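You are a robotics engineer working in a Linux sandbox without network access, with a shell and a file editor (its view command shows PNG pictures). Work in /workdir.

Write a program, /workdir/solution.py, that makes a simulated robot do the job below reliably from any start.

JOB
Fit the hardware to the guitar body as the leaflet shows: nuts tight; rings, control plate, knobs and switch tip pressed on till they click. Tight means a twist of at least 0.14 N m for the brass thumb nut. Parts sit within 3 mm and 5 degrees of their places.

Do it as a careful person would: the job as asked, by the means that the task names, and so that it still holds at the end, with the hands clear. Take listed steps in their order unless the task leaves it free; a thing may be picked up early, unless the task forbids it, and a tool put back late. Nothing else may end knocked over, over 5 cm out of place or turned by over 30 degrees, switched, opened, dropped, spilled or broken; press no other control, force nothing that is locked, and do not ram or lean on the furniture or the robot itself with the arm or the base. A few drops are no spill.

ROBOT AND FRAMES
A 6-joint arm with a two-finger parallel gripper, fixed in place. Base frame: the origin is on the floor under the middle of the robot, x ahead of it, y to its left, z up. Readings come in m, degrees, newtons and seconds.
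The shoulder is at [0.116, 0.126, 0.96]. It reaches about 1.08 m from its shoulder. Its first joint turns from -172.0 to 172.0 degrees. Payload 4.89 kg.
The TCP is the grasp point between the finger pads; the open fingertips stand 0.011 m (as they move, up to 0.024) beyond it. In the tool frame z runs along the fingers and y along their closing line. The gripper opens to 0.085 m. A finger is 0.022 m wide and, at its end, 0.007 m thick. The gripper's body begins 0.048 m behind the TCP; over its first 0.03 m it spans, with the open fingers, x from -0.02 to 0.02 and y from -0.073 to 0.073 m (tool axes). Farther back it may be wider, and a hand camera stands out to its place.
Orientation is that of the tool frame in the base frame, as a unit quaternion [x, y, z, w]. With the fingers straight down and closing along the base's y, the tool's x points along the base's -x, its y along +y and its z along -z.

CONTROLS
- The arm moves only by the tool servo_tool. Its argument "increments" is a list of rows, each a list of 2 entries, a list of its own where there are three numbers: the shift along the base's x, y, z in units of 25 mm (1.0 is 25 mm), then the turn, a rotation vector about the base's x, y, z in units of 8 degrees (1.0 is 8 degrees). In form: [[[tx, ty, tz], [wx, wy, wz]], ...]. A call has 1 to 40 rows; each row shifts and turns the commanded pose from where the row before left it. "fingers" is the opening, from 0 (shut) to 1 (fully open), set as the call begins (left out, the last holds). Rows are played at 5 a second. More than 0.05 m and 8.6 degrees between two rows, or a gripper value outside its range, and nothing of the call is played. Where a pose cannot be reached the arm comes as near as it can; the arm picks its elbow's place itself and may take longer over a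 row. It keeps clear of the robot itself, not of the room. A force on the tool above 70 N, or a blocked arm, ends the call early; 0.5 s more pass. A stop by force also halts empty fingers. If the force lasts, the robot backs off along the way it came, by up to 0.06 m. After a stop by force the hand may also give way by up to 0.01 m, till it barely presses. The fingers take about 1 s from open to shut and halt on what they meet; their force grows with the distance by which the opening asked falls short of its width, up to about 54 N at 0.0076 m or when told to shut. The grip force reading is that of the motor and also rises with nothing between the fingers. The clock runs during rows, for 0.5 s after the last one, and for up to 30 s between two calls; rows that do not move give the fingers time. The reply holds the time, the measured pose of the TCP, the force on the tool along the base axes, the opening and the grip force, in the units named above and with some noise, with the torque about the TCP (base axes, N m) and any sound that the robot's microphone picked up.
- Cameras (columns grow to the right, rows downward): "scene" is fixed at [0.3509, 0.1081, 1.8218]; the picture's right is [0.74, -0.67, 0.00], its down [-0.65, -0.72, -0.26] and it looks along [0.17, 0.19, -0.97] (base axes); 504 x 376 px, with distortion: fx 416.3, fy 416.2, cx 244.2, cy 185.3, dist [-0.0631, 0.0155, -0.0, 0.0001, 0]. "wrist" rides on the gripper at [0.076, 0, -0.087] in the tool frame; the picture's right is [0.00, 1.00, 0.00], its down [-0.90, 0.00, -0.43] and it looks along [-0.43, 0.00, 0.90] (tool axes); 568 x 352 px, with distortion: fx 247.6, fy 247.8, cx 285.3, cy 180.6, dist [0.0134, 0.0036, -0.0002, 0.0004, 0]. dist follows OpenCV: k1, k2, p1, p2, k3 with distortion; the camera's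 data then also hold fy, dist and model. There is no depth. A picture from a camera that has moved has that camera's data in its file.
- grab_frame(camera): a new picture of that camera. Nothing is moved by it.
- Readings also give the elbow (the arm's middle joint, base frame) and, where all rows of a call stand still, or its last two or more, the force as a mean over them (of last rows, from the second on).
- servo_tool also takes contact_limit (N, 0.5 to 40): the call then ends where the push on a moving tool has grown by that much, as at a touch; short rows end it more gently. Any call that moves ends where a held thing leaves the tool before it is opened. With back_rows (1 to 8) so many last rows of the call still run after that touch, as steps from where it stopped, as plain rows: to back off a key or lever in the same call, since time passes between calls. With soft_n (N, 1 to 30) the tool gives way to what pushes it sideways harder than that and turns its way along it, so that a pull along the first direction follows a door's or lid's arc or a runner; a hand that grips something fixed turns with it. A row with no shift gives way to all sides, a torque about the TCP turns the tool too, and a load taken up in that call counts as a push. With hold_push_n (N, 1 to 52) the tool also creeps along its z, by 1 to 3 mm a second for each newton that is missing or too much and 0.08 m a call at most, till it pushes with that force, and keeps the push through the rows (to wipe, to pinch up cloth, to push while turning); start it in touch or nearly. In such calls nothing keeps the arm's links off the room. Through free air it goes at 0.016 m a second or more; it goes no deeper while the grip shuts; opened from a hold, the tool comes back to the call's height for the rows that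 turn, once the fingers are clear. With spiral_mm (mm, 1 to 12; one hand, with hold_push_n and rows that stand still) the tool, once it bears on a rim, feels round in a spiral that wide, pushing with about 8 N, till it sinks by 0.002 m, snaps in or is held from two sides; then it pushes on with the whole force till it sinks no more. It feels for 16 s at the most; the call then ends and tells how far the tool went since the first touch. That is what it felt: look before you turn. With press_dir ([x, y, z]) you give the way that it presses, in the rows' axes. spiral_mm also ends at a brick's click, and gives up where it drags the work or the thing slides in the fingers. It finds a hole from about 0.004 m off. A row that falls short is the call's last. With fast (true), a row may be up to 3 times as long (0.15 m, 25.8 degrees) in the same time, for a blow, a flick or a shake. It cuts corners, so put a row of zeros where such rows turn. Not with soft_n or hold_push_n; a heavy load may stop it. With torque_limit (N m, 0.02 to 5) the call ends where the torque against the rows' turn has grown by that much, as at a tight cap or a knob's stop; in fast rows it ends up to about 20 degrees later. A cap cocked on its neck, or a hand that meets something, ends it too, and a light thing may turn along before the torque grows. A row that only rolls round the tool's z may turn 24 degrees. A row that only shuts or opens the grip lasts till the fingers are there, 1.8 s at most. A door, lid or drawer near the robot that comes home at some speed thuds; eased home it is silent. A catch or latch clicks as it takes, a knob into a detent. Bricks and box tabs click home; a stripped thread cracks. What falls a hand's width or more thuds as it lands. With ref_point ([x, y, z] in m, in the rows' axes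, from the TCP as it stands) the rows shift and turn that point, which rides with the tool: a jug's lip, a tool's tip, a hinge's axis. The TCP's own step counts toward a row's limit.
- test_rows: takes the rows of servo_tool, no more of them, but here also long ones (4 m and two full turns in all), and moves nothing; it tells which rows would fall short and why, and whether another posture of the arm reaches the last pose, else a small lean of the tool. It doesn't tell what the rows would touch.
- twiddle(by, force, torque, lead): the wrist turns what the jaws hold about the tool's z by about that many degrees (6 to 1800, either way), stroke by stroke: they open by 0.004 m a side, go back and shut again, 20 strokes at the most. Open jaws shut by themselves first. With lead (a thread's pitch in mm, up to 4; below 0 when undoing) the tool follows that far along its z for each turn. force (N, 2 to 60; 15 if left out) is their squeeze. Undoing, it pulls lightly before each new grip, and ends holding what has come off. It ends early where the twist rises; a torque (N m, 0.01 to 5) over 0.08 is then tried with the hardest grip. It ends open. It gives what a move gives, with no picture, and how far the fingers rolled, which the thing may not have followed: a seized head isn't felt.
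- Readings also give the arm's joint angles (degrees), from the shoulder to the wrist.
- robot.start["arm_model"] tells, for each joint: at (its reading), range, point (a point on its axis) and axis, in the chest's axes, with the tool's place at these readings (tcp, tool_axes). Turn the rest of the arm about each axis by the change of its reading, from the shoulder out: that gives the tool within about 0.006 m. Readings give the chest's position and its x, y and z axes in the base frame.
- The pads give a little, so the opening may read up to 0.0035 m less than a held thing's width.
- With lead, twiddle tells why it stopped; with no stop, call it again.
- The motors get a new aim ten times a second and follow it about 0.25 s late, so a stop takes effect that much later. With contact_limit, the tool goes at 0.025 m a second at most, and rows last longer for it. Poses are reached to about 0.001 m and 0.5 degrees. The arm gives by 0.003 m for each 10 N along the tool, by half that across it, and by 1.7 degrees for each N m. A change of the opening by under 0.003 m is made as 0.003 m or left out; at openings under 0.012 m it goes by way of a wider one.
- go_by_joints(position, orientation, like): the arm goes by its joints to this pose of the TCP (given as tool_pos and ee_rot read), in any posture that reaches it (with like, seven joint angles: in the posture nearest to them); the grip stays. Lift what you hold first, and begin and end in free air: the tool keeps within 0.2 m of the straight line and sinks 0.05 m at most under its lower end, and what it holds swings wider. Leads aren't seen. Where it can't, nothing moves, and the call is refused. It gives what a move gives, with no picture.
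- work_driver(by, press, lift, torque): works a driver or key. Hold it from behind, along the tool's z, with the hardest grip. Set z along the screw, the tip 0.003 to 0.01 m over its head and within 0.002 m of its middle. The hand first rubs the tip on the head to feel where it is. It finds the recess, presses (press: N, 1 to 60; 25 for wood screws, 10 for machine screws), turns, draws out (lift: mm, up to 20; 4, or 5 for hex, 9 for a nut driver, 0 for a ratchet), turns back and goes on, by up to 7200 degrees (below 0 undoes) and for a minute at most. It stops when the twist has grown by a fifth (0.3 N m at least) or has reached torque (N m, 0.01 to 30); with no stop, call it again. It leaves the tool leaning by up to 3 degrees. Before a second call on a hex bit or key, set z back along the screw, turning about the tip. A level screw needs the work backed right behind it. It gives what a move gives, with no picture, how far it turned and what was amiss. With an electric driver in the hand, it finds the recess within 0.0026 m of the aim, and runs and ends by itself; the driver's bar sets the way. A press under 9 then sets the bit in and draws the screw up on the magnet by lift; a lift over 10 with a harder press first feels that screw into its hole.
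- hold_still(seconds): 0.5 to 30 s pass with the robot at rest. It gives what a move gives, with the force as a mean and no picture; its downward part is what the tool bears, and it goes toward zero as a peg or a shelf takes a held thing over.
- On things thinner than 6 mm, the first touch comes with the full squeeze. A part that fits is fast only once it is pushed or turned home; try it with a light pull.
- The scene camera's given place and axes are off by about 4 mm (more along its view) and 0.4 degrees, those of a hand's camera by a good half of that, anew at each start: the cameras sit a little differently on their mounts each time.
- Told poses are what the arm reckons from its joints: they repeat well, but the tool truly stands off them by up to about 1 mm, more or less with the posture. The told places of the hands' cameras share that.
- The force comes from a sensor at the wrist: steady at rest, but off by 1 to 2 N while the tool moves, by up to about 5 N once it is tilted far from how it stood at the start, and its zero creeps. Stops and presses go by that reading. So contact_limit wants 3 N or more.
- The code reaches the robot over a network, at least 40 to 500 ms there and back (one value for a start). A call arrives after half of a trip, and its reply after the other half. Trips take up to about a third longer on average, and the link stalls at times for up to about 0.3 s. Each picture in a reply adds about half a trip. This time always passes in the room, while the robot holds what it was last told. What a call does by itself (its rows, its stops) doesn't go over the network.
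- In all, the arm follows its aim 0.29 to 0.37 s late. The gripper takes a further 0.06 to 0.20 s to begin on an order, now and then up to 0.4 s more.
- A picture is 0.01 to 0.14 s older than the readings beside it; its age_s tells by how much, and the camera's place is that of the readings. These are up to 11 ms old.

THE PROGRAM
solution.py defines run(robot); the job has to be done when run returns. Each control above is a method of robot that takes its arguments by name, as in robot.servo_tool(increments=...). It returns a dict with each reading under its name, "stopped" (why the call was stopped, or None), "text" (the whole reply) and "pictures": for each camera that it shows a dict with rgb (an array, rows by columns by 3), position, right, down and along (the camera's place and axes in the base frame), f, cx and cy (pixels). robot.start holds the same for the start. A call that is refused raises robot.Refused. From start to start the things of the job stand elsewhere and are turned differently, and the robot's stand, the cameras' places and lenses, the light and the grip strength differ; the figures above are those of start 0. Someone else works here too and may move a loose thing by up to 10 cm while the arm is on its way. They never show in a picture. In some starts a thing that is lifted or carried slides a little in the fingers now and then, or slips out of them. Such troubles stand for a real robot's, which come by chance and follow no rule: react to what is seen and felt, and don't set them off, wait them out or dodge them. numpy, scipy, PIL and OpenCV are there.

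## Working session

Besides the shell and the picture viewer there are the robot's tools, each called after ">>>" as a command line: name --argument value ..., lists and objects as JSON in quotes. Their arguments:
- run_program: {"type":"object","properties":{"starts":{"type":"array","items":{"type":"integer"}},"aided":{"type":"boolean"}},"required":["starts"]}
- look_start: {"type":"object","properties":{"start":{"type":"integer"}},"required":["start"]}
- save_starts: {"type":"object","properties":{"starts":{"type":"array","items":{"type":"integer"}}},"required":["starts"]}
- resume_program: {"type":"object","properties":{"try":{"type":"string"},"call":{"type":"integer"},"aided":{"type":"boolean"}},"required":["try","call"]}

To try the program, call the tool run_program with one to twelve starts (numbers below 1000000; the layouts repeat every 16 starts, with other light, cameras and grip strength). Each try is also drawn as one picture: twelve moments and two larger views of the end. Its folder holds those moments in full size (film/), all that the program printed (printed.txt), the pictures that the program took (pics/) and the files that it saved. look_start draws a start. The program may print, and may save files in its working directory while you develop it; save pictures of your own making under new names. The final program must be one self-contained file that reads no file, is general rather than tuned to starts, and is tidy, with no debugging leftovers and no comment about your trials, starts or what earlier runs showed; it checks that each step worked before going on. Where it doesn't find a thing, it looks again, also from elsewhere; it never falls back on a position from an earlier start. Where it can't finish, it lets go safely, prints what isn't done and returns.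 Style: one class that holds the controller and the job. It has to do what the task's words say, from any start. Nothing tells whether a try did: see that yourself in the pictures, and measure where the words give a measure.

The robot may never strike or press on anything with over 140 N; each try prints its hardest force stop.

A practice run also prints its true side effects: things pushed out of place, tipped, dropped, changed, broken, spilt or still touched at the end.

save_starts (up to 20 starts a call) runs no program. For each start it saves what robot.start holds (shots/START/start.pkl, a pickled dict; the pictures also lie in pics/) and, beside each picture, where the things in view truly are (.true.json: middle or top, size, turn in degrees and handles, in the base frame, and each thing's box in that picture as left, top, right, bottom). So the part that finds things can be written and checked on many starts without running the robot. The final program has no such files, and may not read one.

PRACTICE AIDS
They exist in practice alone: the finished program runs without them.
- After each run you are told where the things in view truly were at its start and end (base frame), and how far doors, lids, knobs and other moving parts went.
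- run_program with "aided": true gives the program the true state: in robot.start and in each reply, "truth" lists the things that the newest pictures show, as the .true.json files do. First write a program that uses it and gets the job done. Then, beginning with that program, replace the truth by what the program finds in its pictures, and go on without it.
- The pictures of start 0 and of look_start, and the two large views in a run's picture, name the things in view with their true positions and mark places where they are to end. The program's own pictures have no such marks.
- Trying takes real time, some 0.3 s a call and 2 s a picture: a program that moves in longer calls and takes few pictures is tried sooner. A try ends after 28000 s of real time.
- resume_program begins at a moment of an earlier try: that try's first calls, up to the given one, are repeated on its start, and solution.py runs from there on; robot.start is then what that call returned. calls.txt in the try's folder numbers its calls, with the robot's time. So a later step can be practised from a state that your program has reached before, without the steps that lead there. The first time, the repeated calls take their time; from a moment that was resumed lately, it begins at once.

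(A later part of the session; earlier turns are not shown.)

View /workdir/dev/a.png

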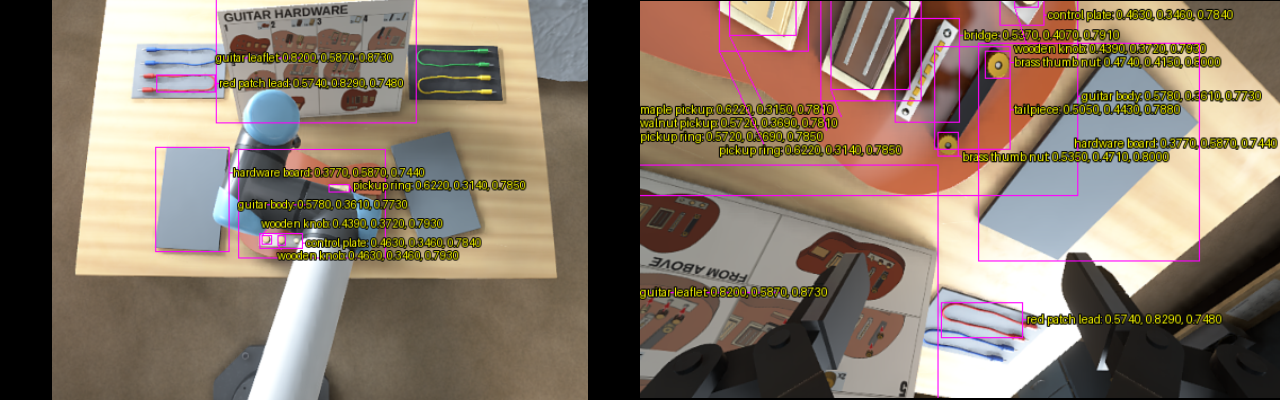

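```bash
cd /workdir && ls && wc -l src/*.py solution.py && cat dev/build.sh
```

```text
dev
log.txt
pics
runs
shots
solution.py
src
start0
   446 src/a_geom.py
   268 src/b_vision.py
   316 src/c_arm.py
   287 src/d_find.py
   226 src/d_grasp.py
   280 src/d_job.py
  1927 solution.py
  3750 total
cd /workdir; cat src/a_geom.py src/b_vision.py src/c_arm.py $(ls src/d_*.py 2>/dev/null) "$@" > solution.py
```

```bash
cd /workdir && cat src/d_job.py
```

```text
    # ---- fitting the parts

    def shift_guitar(self, T):
        """Take the guitar, with what is fitted to it, to lie at T."""
        for slot in self.slots:
            if slot.part:
                slot.part.pose = T @ inverse(self.guitar) @ slot.part.pose
        self.guitar = T

    def place_of(self, slot, height):
        """The pose of a part at a height over its place; the controls follow the plate as it was fitted."""
        T = self.guitar @ shift(z=height) @ slot.pose
        plate = self.slots[PLATE]
        if plate.done and slot.name in ("switch tip", "knob"):
            point = apply(plate.part.pose @ inverse(self.guitar @ shift(z=plate.seat) @ plate.pose), T[:3, 3])
            T[:2, 3] = point[:2]
        return T

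    def has_guitar_moved(self):
        """Look for the guitar from above; if it lies where it did, the hand comes back to where it was."""
        point, here = self.guitar[:3, 3], self.tool
        value, T = self.spot_guitar(self.overlook(point), point, 0.35, 4 * MM)
        if value < 0.2:
            raise RuntimeError("the guitar body is no longer in sight")
        if length(apply(T, GUITAR.rim) - apply(self.guitar, GUITAR.rim)).max() < 5 * MM:
            self.travel(here)
            return False
        self.shift_guitar(T)
        return True

    def sight_guitar(self, view):
        """Correct the guitar's place, and that of the plate on it, from a view near by; tells whether it is there."""
        load = [(self.held.shape, self.tool @ inverse(self.grasp))] if self.held else []
        others = load + [thing for thing in self.things() if thing[0] is not GUITAR]
        T = fit(GUITAR, self.guitar, [view], (2, 2, 0.1, 0.02, 0.02, 0.7), (4, 3, 2, 1.5, 1.2), others)
        if edge_match(GUITAR, T, [view], others) < 0.38:
            return not self.has_guitar_moved()
        self.shift_guitar(T)
        if self.slots[PLATE].done:
            plate = self.slots[PLATE].part
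            plate.pose = fit(plate.shape, plate.pose, [view], (0.7, 0.7, 0.1, 0.02, 0.02, 0.5), (2, 1.5, 1.2),
                             load + self.things(but=plate))
        return True

    def take_bearings(self, touched=False):
        """Look at the load and at the guitar under it; tells whether the guitar is where it was."""
        view = self.look()
        if not self.sight_load(view, touched):
            raise RuntimeError(f"the {self.held.name} has shifted in the fingers")
        return self.sight_guitar(view)

    def insert(self, slot, spin):
        """Bring the held part over its place, line it up and lower it in."""
        def tool_at(height):
            return self.place_of(slot, height) @ spin @ self.grasp

        for _ in range(3):
            self.travel(tool_at(max(slot.entry + 0.011, 0.026)))
            if self.take_bearings():
                break
        self.sounds, bias = "", np.zeros(3)
        for goes in range(6):
            self.go(tool_at(slot.entry + 5 * MM), step=0.015)
            if not self.take_bearings(goes > 0):
                raise RuntimeError("the guitar body has moved")
            if self.room(tool_at(slot.rest + 3 * MM)[None], self.width + 4 * MM, self.things())[0] < -MM:
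                raise RuntimeError(f"the {slot.name} has shifted too far in the fingers")
            self.home_in(shift(*bias) @ tool_at(slot.entry + 2 * MM))
            if not self.feed(tool_at(slot.rest)[2, 3]) and slot is self.slots[PLATE]:
                self.sight_load(self.look(), touched=True)
            off = self.tool[:3, 3] - tool_at(slot.rest)[:3, 3]
            lean = np.cross(rotation_between(tool_at(slot.rest), self.tool), Z)
            is_in = off[2] < max(1.5 * MM, (slot.entry - slot.rest) / 2)
            if is_in and length(off[:2]) < 4.5 * MM and length(lean) < 2.5:
                slot.part = self.held
                return self.release()
            if slot.entry == 0 and length(lean) > 1.5:
                bias += unit(lean) * MM
            self.go(shift(z=slot.entry - slot.rest + 7 * MM - off[2]) @ self.tool, step=5 * MM)
        raise RuntimeError(f"the {slot.name} does not go in")

    def feed(self, height):
        """Lower the held part till the TCP is at this height, feeling round on a rim; tells whether it went freely."""
        self.play([self.STILL] * 3)
        self.tare = self.force
        freely = self.lower(shift(z=height - 2 * MM - self.tool[2, 3]) @ self.tool, MM, 6)
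        if self.tool[2, 3] - height > 1.5 * MM:
            self.play([self.STILL] * 5, hold_push_n=12, spiral_mm=2, press_dir=[0, 0, -1])
        self.ease()
        return freely

    def measure(self, slot, views, lowest, highest):
        """Whether the views show a slot's part in its place, between these heights; if so its pose is corrected."""
        part, others = slot.part, self.things(but=slot.part)
        shape, place = part.shape, self.place_of(slot, lowest)
        play = highest - lowest
        starts = [shift(z=rise) @ place for rise in np.linspace(0, play, int(play / 0.003) + 1)]
        starts += [shift(z=5 * MM) @ place @ turn(X, tilt) for tilt in (-6, 6) if not shape.is_round]
        trials = [fit(shape, start, views, (1.5, 1.5, 2, 1.5, 1.5, 2), (4, 3, 2, 1.5, 1.2), others) for start in starts]
        value, T = best_of((score(shape, T, views, others), T) for T in trials)
        off = inverse(place) @ T
        skew = 0.0 if shape.is_round else yaw_of(off)
        if (value < 0.32 or length(off[:2, 3]) > 2.5 * MM or abs(skew) > 4 or angle(off[:3, 2], Z) > 4.5
                or not -2 * MM < off[2, 3] < play + 2 * MM):
            return False
        part.pose = place @ shift(*off[:3, 3]) @ turn(Z, skew)
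        return True

    def inspect(self, slot, lowest, highest):
        """Look whether a slot's part lies in its place, between these heights; in doubt from two more sides."""
        centre = apply(self.place_of(slot, lowest), slot.part.shape.centre) + 6 * MM * Z
        for bearings, slant in (((45, 135), 35), ((0, 180), 20)):
            views = [self.aim(centre, 0.165, self.slanted(bearing, slant), but=slot.part) for bearing in bearings]
            if self.sight_guitar(views[-1]) and self.measure(slot, views, lowest, highest):
                return True
        return False

    def from_above(self, slot, height, opening):
        """Bring the fingertips, pointing straight down, to 8 mm over a height on a slot's part."""
        part = slot.part
        grip = shift(z=height + finger_reach(opening)) @ turn(Y, 180) @ turn(Z, 90)
        spins = ANY_TURN if part.shape.is_round else HALF_TURNS
        poses = np.array([part.pose @ turn(Z, spin) @ grip for spin in spins])
        rolls = abs(self.posture(poses).roll - self.posture(self.tool).roll)
        _, k, _ = self.easiest(poses, 0.02 * rolls, opening, self.things(but=part))
        if k is None:
            raise RuntimeError(f"no room for the hand over the {slot.name}")
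        self.travel(shift(z=part.shape.high[2] - height + 8 * MM) @ poses[k], opening)
        self.home_in(shift(z=part.shape.high[2] - height + 4 * MM) @ poses[k], 0.5 * MM)
        self.set_fingers(opening)
        self.tare = self.force
        return poses[k]

    def press(self, slot):
        """Press a part home with the fingertips, harder and harder till it clicks."""
        touch = self.from_above(slot, *slot.press)
        home = touch[2, 3] + self.place_of(slot, slot.seat)[2, 3] - slot.part.pose[2, 3]
        self.lower(shift(z=home - 2 * MM - self.tool[2, 3]) @ self.tool, 2 * MM, 5)
        clicked, self.sounds = "snap" in self.sounds, ""
        for force in (25, 40, 52):
            self.play([self.STILL] * 10, hold_push_n=force)
            self.play([self.STILL] * 2)
            is_down = self.tool[2, 3] - home < 0.5 * MM
            if "snap" in self.sounds or clicked and is_down:
                break
        self.ease()
        self.go(self.raised(self.tool, self.tool[2, 3] + 0.03), step=0.01)
        if "snap" not in self.sounds and not is_down:
            slot.part = None
            raise RuntimeError(f"the {slot.name} did not click home")

    def twist(self, degrees, torque):
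        """Turn the nut between the fingers; tells why the wrist stopped early, or None."""
        return self.read(self.robot.twiddle(by=degrees, force=15, torque=torque, lead=1.0))["stopped"]

    def tighten(self, slot):
        """Screw a nut down till it is snug, then pull it tight."""
        opening = 2 * slot.part.shape.high[0] + 8 * MM
        grip = self.from_above(slot, 3.5 * MM, opening)
        if not self.lower(grip, 2 * MM, 6):
            raise RuntimeError("the fingers met something beside the nut")
        self.home_in(grip, MM, 0.6 * MM, 3 * MM * Z)
        for _ in range(5):
            stop = self.twist(1800, self.SNUG)
            if stop:
                break
        is_snug = "torque asked for" in str(stop)
        for _ in range(2 if is_snug else 0):
            self.twist(60, self.TIGHT)
        self.set_fingers(opening)
        self.go(self.raised(self.tool, self.tool[2, 3] + 0.03), step=0.01)
        if not is_snug:
            raise RuntimeError("the nut did not come tight")
        if not self.inspect(slot, slot.seat, slot.seat):
            raise RuntimeError("the nut is not down on the tailpiece")

    def bring(self, slot):
        """One go at getting a part into its slot. It may only be set down for a better grasp,
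        and one that fell from the fingers right over the slot may be in it already."""
        part = min((p for p in self.loose() if p.name == slot.name),
                   key=lambda p: -1.0 if p.pose is None else length(p.pose[:2, 3] - self.arm.base[:2]) - p.staged)
        place = self.place_of(slot, slot.rest)
        if part.pose is None and length(part.seen[:2] - place[:2, 3]) < 0.02:
            slot.part, part.pose = part, place
            return
        views = self.locate(part)
        targets = np.array([place @ turn(Z, spin) for spin in part.shape.spins])
        plan = direct = self.plan(part, targets, np.zeros(len(targets)), -slot.rest, 27 if part.shape.is_round else 40)
        if direct is None or (direct.steep or direct.shallow) and not (part.staged and part.pose[2, 2] > 0.9):
            plan = self.plan_regrasp(part) or direct
        if plan is None or part.misses > 2:
            part.staged, part.misses = False, 0
            return self.shove(part)
        part.misses += 1
        self.pick(part, plan, views)
        part.staged, part.misses = False, 0
        if plan is direct:
            self.insert(slot, inverse(place) @ plan.target)
        else:
            self.set_down(plan.target)

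    def fill(self, slot):
        """One go at a slot, from wherever it has got to; tells whether it is done."""
        if not slot.part:
            self.bring(slot)
        if not slot.part:
            return False
        if not self.inspect(slot, slot.seat, max(slot.rest, (slot.rest + slot.entry) / 2 * (slot.press is not None))):
            slot.part = None
            raise RuntimeError(f"the {slot.name} is not in its place")
        if slot.press is not None:
            self.press(slot)
        elif slot.name == "nut":
            self.tighten(slot)
        slot.part.pose[2, 3] = self.place_of(slot, slot.seat)[2, 3]
        slot.done = True
        return True

    def review(self):
        """Look the finished work over; a part that does not show in its place counts as not done."""
        views = [self.aim(self.on_guitar(x, y, 0.01), 0.19, self.slanted(bearing, 30))
                 for x, y in ((0.02, 0), (-0.08, -0.04)) for bearing in (45, 135)]
        self.sight_guitar(views[-1])
        for slot in self.slots:
            slot.done = self.measure(slot, views, slot.seat, slot.seat) or self.inspect(slot, slot.seat, slot.seat)
        return True

    # ---- the job

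    def recover(self):
        """After a step that failed: empty the hand safely and lift it clear."""
        part = self.held
        if self.has_lost_load():
            part.seen = apply(self.tool @ inverse(self.grasp), part.shape.centre)
            part.pose, part.staged, self.held = None, False, None
        if not self.held:
            self.set_fingers(self.opening + 8 * MM)
            return self.go(self.raised(self.tool, self.tool[2, 3] + 0.03), step=0.01)
        self.go(self.raised(self.tool, self.tool[2, 3] + 0.02), step=8 * MM)
        part.pose = self.tool @ inverse(self.grasp)
        for up in sorted((Z, X, -X, Y, -Y, -Z), key=lambda up: -up @ (part.pose[2, :3] + 0.8 * Z)):
            targets, costs = self.free_places(part, resting(part.shape, up))
            k = self.easiest(targets @ self.grasp, costs, self.width + 6 * MM, self.things())[1] if len(costs) else None
            if k is not None:
                return self.set_down(targets[k])
        self.lower(shift(z=self.table - self.tool[2, 3]) @ self.tool, 4 * MM, 4)
        self.release()

    def attempt(self, step, *arguments):
        """Run a step; returns what it tells, or None after trouble."""
        try:
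            return bool(step(*arguments))
        except Exception as trouble:
            print(f"Trouble: {trouble}")
            return None

    def persist(self, goes, step, *arguments):
        """Repeat a step till it tells that it is done or a part is lost, making the hand safe after any trouble."""
        for _ in range(goes):
            outcome = self.attempt(step, *arguments)
            if outcome:
                return True
            if outcome is None and all(self.attempt(self.recover) is None for _ in range(3)):
                break
            if any(part.searches > 2 for part in self.parts):
                break
        return False

    def do(self):
        """Fit the parts in their order, stopping at one that can't be fitted, and end with the hand clear."""
        if self.persist(2, self.survey) and all(self.persist(14, self.fill, slot) for slot in self.slots):
            self.persist(2, self.review)
        self.attempt(self.go, self.raised(self.tool, self.table + 0.25))
        missing = [slot.name for slot in self.slots if not slot.done]
        print(f"Not done: {', '.join(missing)}" if missing else "All the hardware is fitted.")


def run(robot):
    GuitarJob(robot).do()
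```

```bash
cd /workdir && cat src/d_find.py
```

```text
    # ---- finding the guitar, the leaflet and the mats

    def spot_guitar(self, view, middle, half, cell):
        """The likeliest (score, pose) of the guitar in one view, within a square of the table."""
        maps = chart([view], shift(*middle[:2], self.table + GUITAR_HEIGHT), (half, half), cell)
        if view.table is None:
            points = apply(maps.frame, maps.points[::2, ::2].reshape(-1, 3))
            tones = tone(sample(view.image, project(view, points[in_sight(view, points, [])])))
            wood = tones[tones[:, 1] > np.median(tones[:, 1])]
            view.table = np.median(wood[wood[:, 2] > np.median(wood[:, 2])], 0)
        others = [(self.held.shape, self.tool @ inverse(self.grasp))] if self.held else []
        trials = [fit(GUITAR, T, [view], (10, 10, 0.1, 0.01, 0.01, 5), (5, 4, 3, 2, 1.5), others)
                  for T in search(maps, GUITAR, np.eye(4), {0.0: 1.0}, range(0, 360, 4), 3)]
        return max([(score(GUITAR, T, [view], others), T) for T in trials] + [(0.0, None)], key=lambda trial: trial[0])

    def overlook(self, point):
        """A picture of the table around a point, from high above."""
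        return self.aim(np.r_[point[:2], self.table + 0.06], 0.38, -Z)

    def find_guitar(self):
        """Find the guitar in the scene, or else by sweeping the table with the hand's camera."""
        self.go(self.raised(self.tool, self.table + 0.3))
        _, guess = self.spot_guitar(make_view(self.robot.start["pictures"]["scene"]), 0.6 * X, 0.7, 6 * MM)
        for point in ([] if guess is None else [guess[:3, 3]]) + list(0.65 * heading(np.array([0, 35, -35, 70, -70]))):
            for _ in range(2):
                value, guess = self.spot_guitar(self.overlook(point), point, 0.4, 4 * MM)
                if value > 0.3:
                    self.guitar = guess
                    self.stand_leaflet(guess @ shift(0, 0.16, -GUITAR_HEIGHT) @ LEAFLET_LEAN)
                    return
                if value < 0.12:
                    break
                point = guess[:3, 3]
        raise RuntimeError("the guitar body was not found")

    def feel_top(self):
        """The height of the guitar's top, as the shut fingertips feel it."""
        touch = self.guitar @ shift(-0.02, -0.06, finger_reach(0.0)) @ turn(Y, 180)
        poses = np.array([touch @ turn(Z, spin) for spin in ANY_TURN])
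        touch = poses[np.argmin(abs(self.posture(poses).roll - self.posture(self.tool).roll))]
        self.travel(shift(z=8 * MM) @ touch, 0.0)
        self.set_fingers(0.0)
        missed = self.lower(shift(z=-6 * MM) @ touch, MM, 3)
        self.play([self.STILL] * 3)
        height = self.tool[2, 3] - finger_reach(0.0)
        self.go(self.raised(self.tool, height + 0.05), step=0.01)
        if missed or abs(height - self.guitar[2, 3]) > 5 * MM:
            raise RuntimeError("the guitar's top is not where it seemed")
        return height

    def calibrate(self):
        """Fit the guitar and the camera's true place on the hand together, from all round."""
        views = [self.aim(self.on_guitar(x, y), span, self.slanted(bearing, slant)) for x, y, span, bearing, slant in (
            (-0.02, -0.01, 0.27, 90, 18), (-0.085, -0.03, 0.18, -40, 18), (-0.04, -0.03, 0.19, 30, 42),
            (0.02, -0.01, 0.19, 140, 38), (-0.04, -0.03, 0.18, 220, 18))]
        self.place_camera(views)
        self.guitar = fit(GUITAR, self.guitar, views, (10, 10, 8, 0.3, 0.3, 3), (8, 6, 4, 3, 2, 1.5, 1.2, 1.2),
                          mount=self.mount)
        self.table = self.guitar[2, 3] - GUITAR_HEIGHT
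        felt = shift(z=self.feel_top() - self.guitar[2, 3]) @ self.guitar
        self.guitar = fit(GUITAR, felt, views, (3, 3, 0.01, 0.1, 0.1, 1), (3, 2, 1.5, 1.2, 1.2), mount=self.mount)
        self.table = self.guitar[2, 3] - GUITAR_HEIGHT
        grid = np.array(list(product(np.arange(-0.5, 0.5, 0.01), np.arange(-0.18, 0.17, 0.01), [-GUITAR_HEIGHT])))
        bare = (GUITAR.outline(grid) > 0.02) & ((abs(abs(grid[:, 0]) - MAT_OFFSET) > 0.11) | (abs(grid[:, 1]) > 0.16))
        points = apply(self.guitar, grid[bare])
        self.tone = np.median(np.vstack([
            tone(sample(view.image, project(view, points)))[in_sight(view, points, [(GUITAR, self.guitar)])]
            for view in views]), 0)
        for view in views:
            view.table = self.tone
        if edge_match(GUITAR, self.guitar, views) < 0.42:
            raise RuntimeError("the guitar body does not fit its pictures")
        return views

    def stand_leaflet(self, T):
        self.leaflet = [(LEAFLET, T), (LEAFLET_FOOT, T @ inverse(LEAFLET_LEAN))]

    def find_fixture(self, shape, rest, views, x, y, cell):
        """Find a mat or the leaflet near its usual place beside the guitar."""
        things = [(GUITAR, self.guitar)]
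        maps = chart(views, self.guitar @ shift(x, y, -GUITAR_HEIGHT), (0.33, 0.33), cell, things)
        near = np.float32(length(maps.points) < 0.15)
        trials = [fit(shape, T, views, (5, 5, 0.1, 0.03, 0.03, 2), (4, 3, 2, 1.5), things)
                  for T in search(maps, shape, rest, {0.0: near}, range(-44, 45, 2), 3)]
        if not trials:
            raise RuntimeError("the leaflet or a mat was not found")
        return max(trials, key=lambda T: score(shape, T, views, things))

    def sight_mats(self, views):
        """Correct the places of the mats, which slide easily, and of the parts on them."""
        others = [thing for thing in self.things() if thing[0] is not MAT]
        for k, (_, before) in enumerate(self.mats):
            if sum(len(outline_in(view, MAT, before, others)[0]) for view in views) < 40:
                continue
            trials = []
            for step in (0 * X, *(far * MM * side for far in (9, 20) for side in heading(np.arange(8) * 45))):
                T = fit(MAT, shift(*step) @ before, views, (3, 3, 0.01, 0.01, 0.01, 1.5), (6, 4, 3, 2, 1.5), others)
                trials.append((edge_match(MAT, T, views, others) - 5 * length(T[:3, 3] - before[:3, 3]), T))
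                if trials[0][0] > 0.4:
                    break
            self.mats[k] = MAT, best_of(trials)[1]
            for part in self.parts:
                if part.pose is not None and (abs(apply(inverse(before), part.seen)[:2]) < MAT.high[:2]).all():
                    part.pose = self.mats[k][1] @ inverse(before) @ part.pose

    def survey(self):
        """Map the table: the guitar, the leaflet, the two mats and every part that shows."""
        self.find_guitar()
        views = self.calibrate()
        sides = {x: [self.aim(self.on_guitar(x * out, y, -0.03), 0.25, -Z)
                     for out, y in ((1, -0.12), (1, 0), (1, 0.12), (1.3, 0.05))] for x in (-MAT_OFFSET, MAT_OFFSET)}
        self.stand_leaflet(self.find_fixture(LEAFLET, LEAFLET_LEAN, sum(sides.values(), views), 0, 0.2, 6 * MM))
        self.mats = [(MAT, self.find_fixture(MAT, np.eye(4), sides[x], x, 0, 3 * MM)) for x in sides]
        for x, parts in zip(sides, (self.parts[4:], self.parts[:4])):
            self.spot(parts, sides[x], self.on_guitar(1.1 * x, 0.03), (0.2, 0.27))
            for part in parts:
                if part.pose is None:
                    part.seen = self.on_guitar(1.2 * x, 0.08)
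        for part in self.parts:
            if part.pose is None:
                next(self.hunt(part, rounds=1), None)
        return True

    # ---- finding the parts

    def settle(self, shape, guess, views, floor=None):
        """The (score, pose) of a part near a guess: level on a floor of this height, or else propped up."""
        centre = apply(guess, shape.centre)
        things = [(other, T) for other, T in self.things()
                  if distance(other, apply(inverse(T), centre[None]))[0] < shape.radius + 0.04]
        if floor is None:
            T = fit(shape, guess, views, (4, 4, 3, 10, 10, 6), (5, 4, 3, 2, 1.5, 1.2), things)
        else:
            T = levelled(shape, guess)
            T[2, 3] += self.table + floor - apply(T, shape.skin)[:, 2].min()
            T = fit(shape, T, views, (4, 4, 0.15, 0.05, 0.05, 6), (4, 3, 2, 1.5, 1.2), things)
        points, k = apply(T, shape.skin), np.argmax(shape.ups @ T[2, :3])
        gaps = self.gaps(points, things)
        is_astray = (abs(apply(inverse(self.guitar), centre)[:2]) > (0.6, 0.24)).any()
        amiss, doubt = abs(gaps.min()), shape.doubts[k] + np.mean(gaps < -2 * MM) + 0.15 * is_astray
        if floor is None:
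            amiss = max(amiss, self.gaps(points, things, -1.0).min())
            doubt += 0.04 + 0.005 * max(angle(shape.ups[k], T[2, :3]) - 45, 0) + 0.1 * is_level(shape, T)
        return score(shape, T, views, things, 0.3) - doubt - 60 * max(amiss - 1.5 * MM, 0), T

    def lie(self, shape, guess, views):
        """The best (score, pose) of a part near a guess, on any floor or with one end up on an edge."""
        level, centre = levelled(shape, guess), apply(guess, shape.centre)
        points = apply(level, shape.skin)
        lowest = points[:, 2].min() - self.table
        floors = sorted(FLOORS, key=lambda floor: abs(floor - lowest))
        floors = floors[:1] + [floor for floor in floors[1:] if abs(floor - lowest) < 0.015]
        trials = [self.settle(shape, guess, views, floor) for floor in floors]
        sides = heading(np.arange(4) * 90 + yaw_of(level @ turn(Z, 90 * (abs(level[2, 0]) > 0.7))))
        for floor, side in product(floors, sides):
            slope = np.degrees(np.arctan2(0.01, 0.8 * np.ptp(points @ side)))
            T = turn(np.cross(side, Z), min(slope, 25), centre) @ level
            T[2, 3] += self.table + floor - apply(T, shape.skin)[:, 2].min()
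            tilted = apply(T, shape.skin)
            gaps = self.gaps(tilted, self.things())
            if gaps.min() > -7 * MM and (gaps < tilted[:, 2] - self.table - floor - 2 * MM).any():
                trials.append(self.settle(shape, T, views))
        return best_of(trials)

    def polish(self, shape, trial, views):
        """Try a part's other ways round, and shifts and tilts of it, for as long as one of them fits better."""
        for _ in range(3):
            value, T = trial
            points, centre = apply(T, shape.skin), apply(T, shape.centre)
            top, lowest = np.r_[centre[:2], points[:, 2].max()], points[:, 2].min() - self.table
            floor = min(FLOORS, key=lambda height: abs(height - lowest)) if is_level(shape, T) else None
            guesses = [T @ turn(axis, 180, shape.centre) for axis in (X, Y, Z)[:1 if shape.is_round else 3]]
            guesses += [T @ shift(y=y * MM) for y in (-10, 10) if not shape.is_round]
            trials = [self.settle(shape, guess, views, floor) for guess in guesses]
            trials += [self.settle(shape, turn(axis, 8, top) @ T, views) for axis in heading(np.arange(6) * 60)]
            if floor is None:
                trials += [self.settle(shape, shift(*step) @ T, views) for step in 3 * MM * heading(np.arange(3) * 120)]
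                trials += [self.settle(shape, T, views, floor) for floor in FLOORS if abs(floor - lowest) < 8 * MM]
            if best_of(trials)[0] < value + 0.015:
                break
            trial = best_of(trials)
        return trial

    def candidates(self, shape, maps, views, count):
        """The (score, pose) of places on a chart where a part may lie, the best first."""
        grid, floors, found = apply(maps.frame, maps.points[::2, ::2]), {}, []
        for height in FLOORS:
            above, under = (self.gaps(grid + (height + z) * Z, self.things()) for z in (7 * MM, 0))
            floors[height] = cv2.resize(np.float32((above > 2 * MM) & (under < 7 * MM)), maps.points.shape[1::-1])
        for up in shape.rests:
            if sum(value > 0.45 for value, _ in found) >= count:
                break
            is_even = abs(up[2]) > 0.99
            spins = np.arange(0, 180 if is_even and len(shape.spins) == 2 else 360, min(15, 0.17 / shape.radius))
            if is_even and shape.is_round:
                spins = [0]
            guesses = search(maps, shape, resting(shape, up), floors, spins, 2 + count)
            trials = [self.settle(shape, T, views, apply(T, shape.skin)[:, 2].min() - self.table) for T in guesses]
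            found += [self.lie(shape, T, views) for _, T in ranked(trials)[:1 + count]]
        return ranked(found)

    def chart_around(self, views, middle, half, cell):
        """A chart of a rectangle of the table that is square to the guitar."""
        frame = pose(self.guitar[:3, :3], [*middle[:2], self.table])
        return chart(views, frame, half, cell, self.leaflet[:1] + [(GUITAR, self.guitar)])

    def spot(self, parts, views, middle, half, least=0.15):
        """Look for these parts within a rectangle of the table; the clearest finds are taken first."""
        maps = self.chart_around(views, middle, half, 1.5 * MM)
        names = [part.name for part in parts]
        finds = [(value, T, name) for name in dict.fromkeys(names)
                 for value, T in self.candidates(SHAPES[name], maps, views, names.count(name))]
        for value, T, name in ranked(finds):
            centre = apply(T, SHAPES[name].centre)
            for part in [part for part in parts if part.name == name and part.pose is None][:1]:
                is_new = value > 0.4 or all(length(centre - place) > 0.012 for place in part.mistaken)
                if value > least and is_new and self.gaps(centre[None], self.things())[0] > 2 * MM:
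                    part.pose, part.seen = T, centre

    def hunt(self, part, rounds):
        """Look for a missing part around where it was last seen, then all over the table, always facing the guitar.

        Yields whenever it has taken something for the part, and goes on from there if that was a mistake.
        """
        places = [self.on_guitar(x, y) for x in (-0.4, -0.2, 0, 0.2, 0.4) for y in (-0.11, 0.1)]
        places = [part.seen, *sorted(places, key=lambda place: length(place - part.seen))]
        places += [self.on_guitar(x, y) for x in (-0.6, 0.6) for y in (-0.08, 0.12) if rounds > 1]
        for swerve, place in product((0, 35, -35)[:rounds], places):
            x, y, _ = apply(inverse(self.guitar), place)
            inward = np.degrees(np.arctan2(-y, -x)) + swerve
            views = [self.aim(self.on_guitar(x, min(y, 0.14), 0.015), 0.2, self.slanted(inward + side, 22))
                     for side in (-55, 55)]
            for _ in range(2):
                self.spot([part], views, place, (0.17, 0.17), least=0.2)
                if part.pose is None:
                    break
                yield True

    def sight_neighbours(self, views, centre):
        """Correct the places of the loose parts around a point, which may have been knocked or moved."""
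        for part in self.loose():
            if part.pose is not None and length(part.seen - centre) < part.shape.radius + 0.05:
                before, part.pose = part.pose, None
                value, T = self.lie(part.shape, before, views)
                if value > 0.4:
                    part.pose, part.seen = T, apply(T, part.shape.centre)
                    continue
                self.spot([part], views, part.seen, (part.shape.radius + 0.02,) * 2, max(value, 0.2) + 0.1)
                if part.pose is None:
                    part.pose = before

    def look_closely(self, part, bearing):
        """The (score, pose, views) of a part near where it is thought to lie; if on its side, from both ends."""
        shape, guess, centre = part.shape, part.pose, apply(part.pose, part.shape.centre)
        rays = [self.slanted(bearing, 15), self.slanted(bearing + 70, 40)]
        if abs(guess[2, 2]) < 0.85:
            rays = [unit(unit(guess[:3, 2] * [1, 1, 0]) * side - Z) for side in (-1, 1)] + rays[:1]
        views = [self.aim(centre, 0.165, ray, but=part) for ray in rays]
        part.pose = None
        self.sight_mats(views)
        self.sight_neighbours(views, centre)
        maps = self.chart_around(views, centre, (shape.radius + 0.03,) * 2, MM)
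        trials = [self.polish(shape, trial, views) for trial in self.candidates(shape, maps, views, 1)[:2]]
        value, T = self.lie(shape, guess, views)
        return *best_of([*trials, (value * (1.6 if part.staged else 1.0), T)]), views

    def locate(self, part):
        """Find a loose part exactly; returns the views that show it."""
        finds, is_hunted, doubted = self.hunt(part, rounds=3), False, None
        for round_number in range(16):
            is_hunted = is_hunted or part.pose is None
            if part.pose is None and not next(finds, False):
                break
            guess, centre = part.pose, apply(part.pose, part.shape.centre)
            value, T, views = self.look_closely(part, 60 + 50 * round_number)
            if value < 0.17:
                part.staged = False
                part.mistaken += [centre] * is_hunted
                continue
            part.pose, part.seen = T, apply(T, part.shape.centre)
            as_thought = length(part.seen - centre) < 0.02 and abs(T[:3, 2] @ guess[:3, 2]) > 0.8
            if as_thought and (value > 0.35 or doubted is not None and length(part.seen - doubted) < 2.5 * MM):
                return views
            doubted, part.staged = part.seen, part.staged and as_thought
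        part.searches += 1
        raise RuntimeError(f"the {part.name} was not found")
```

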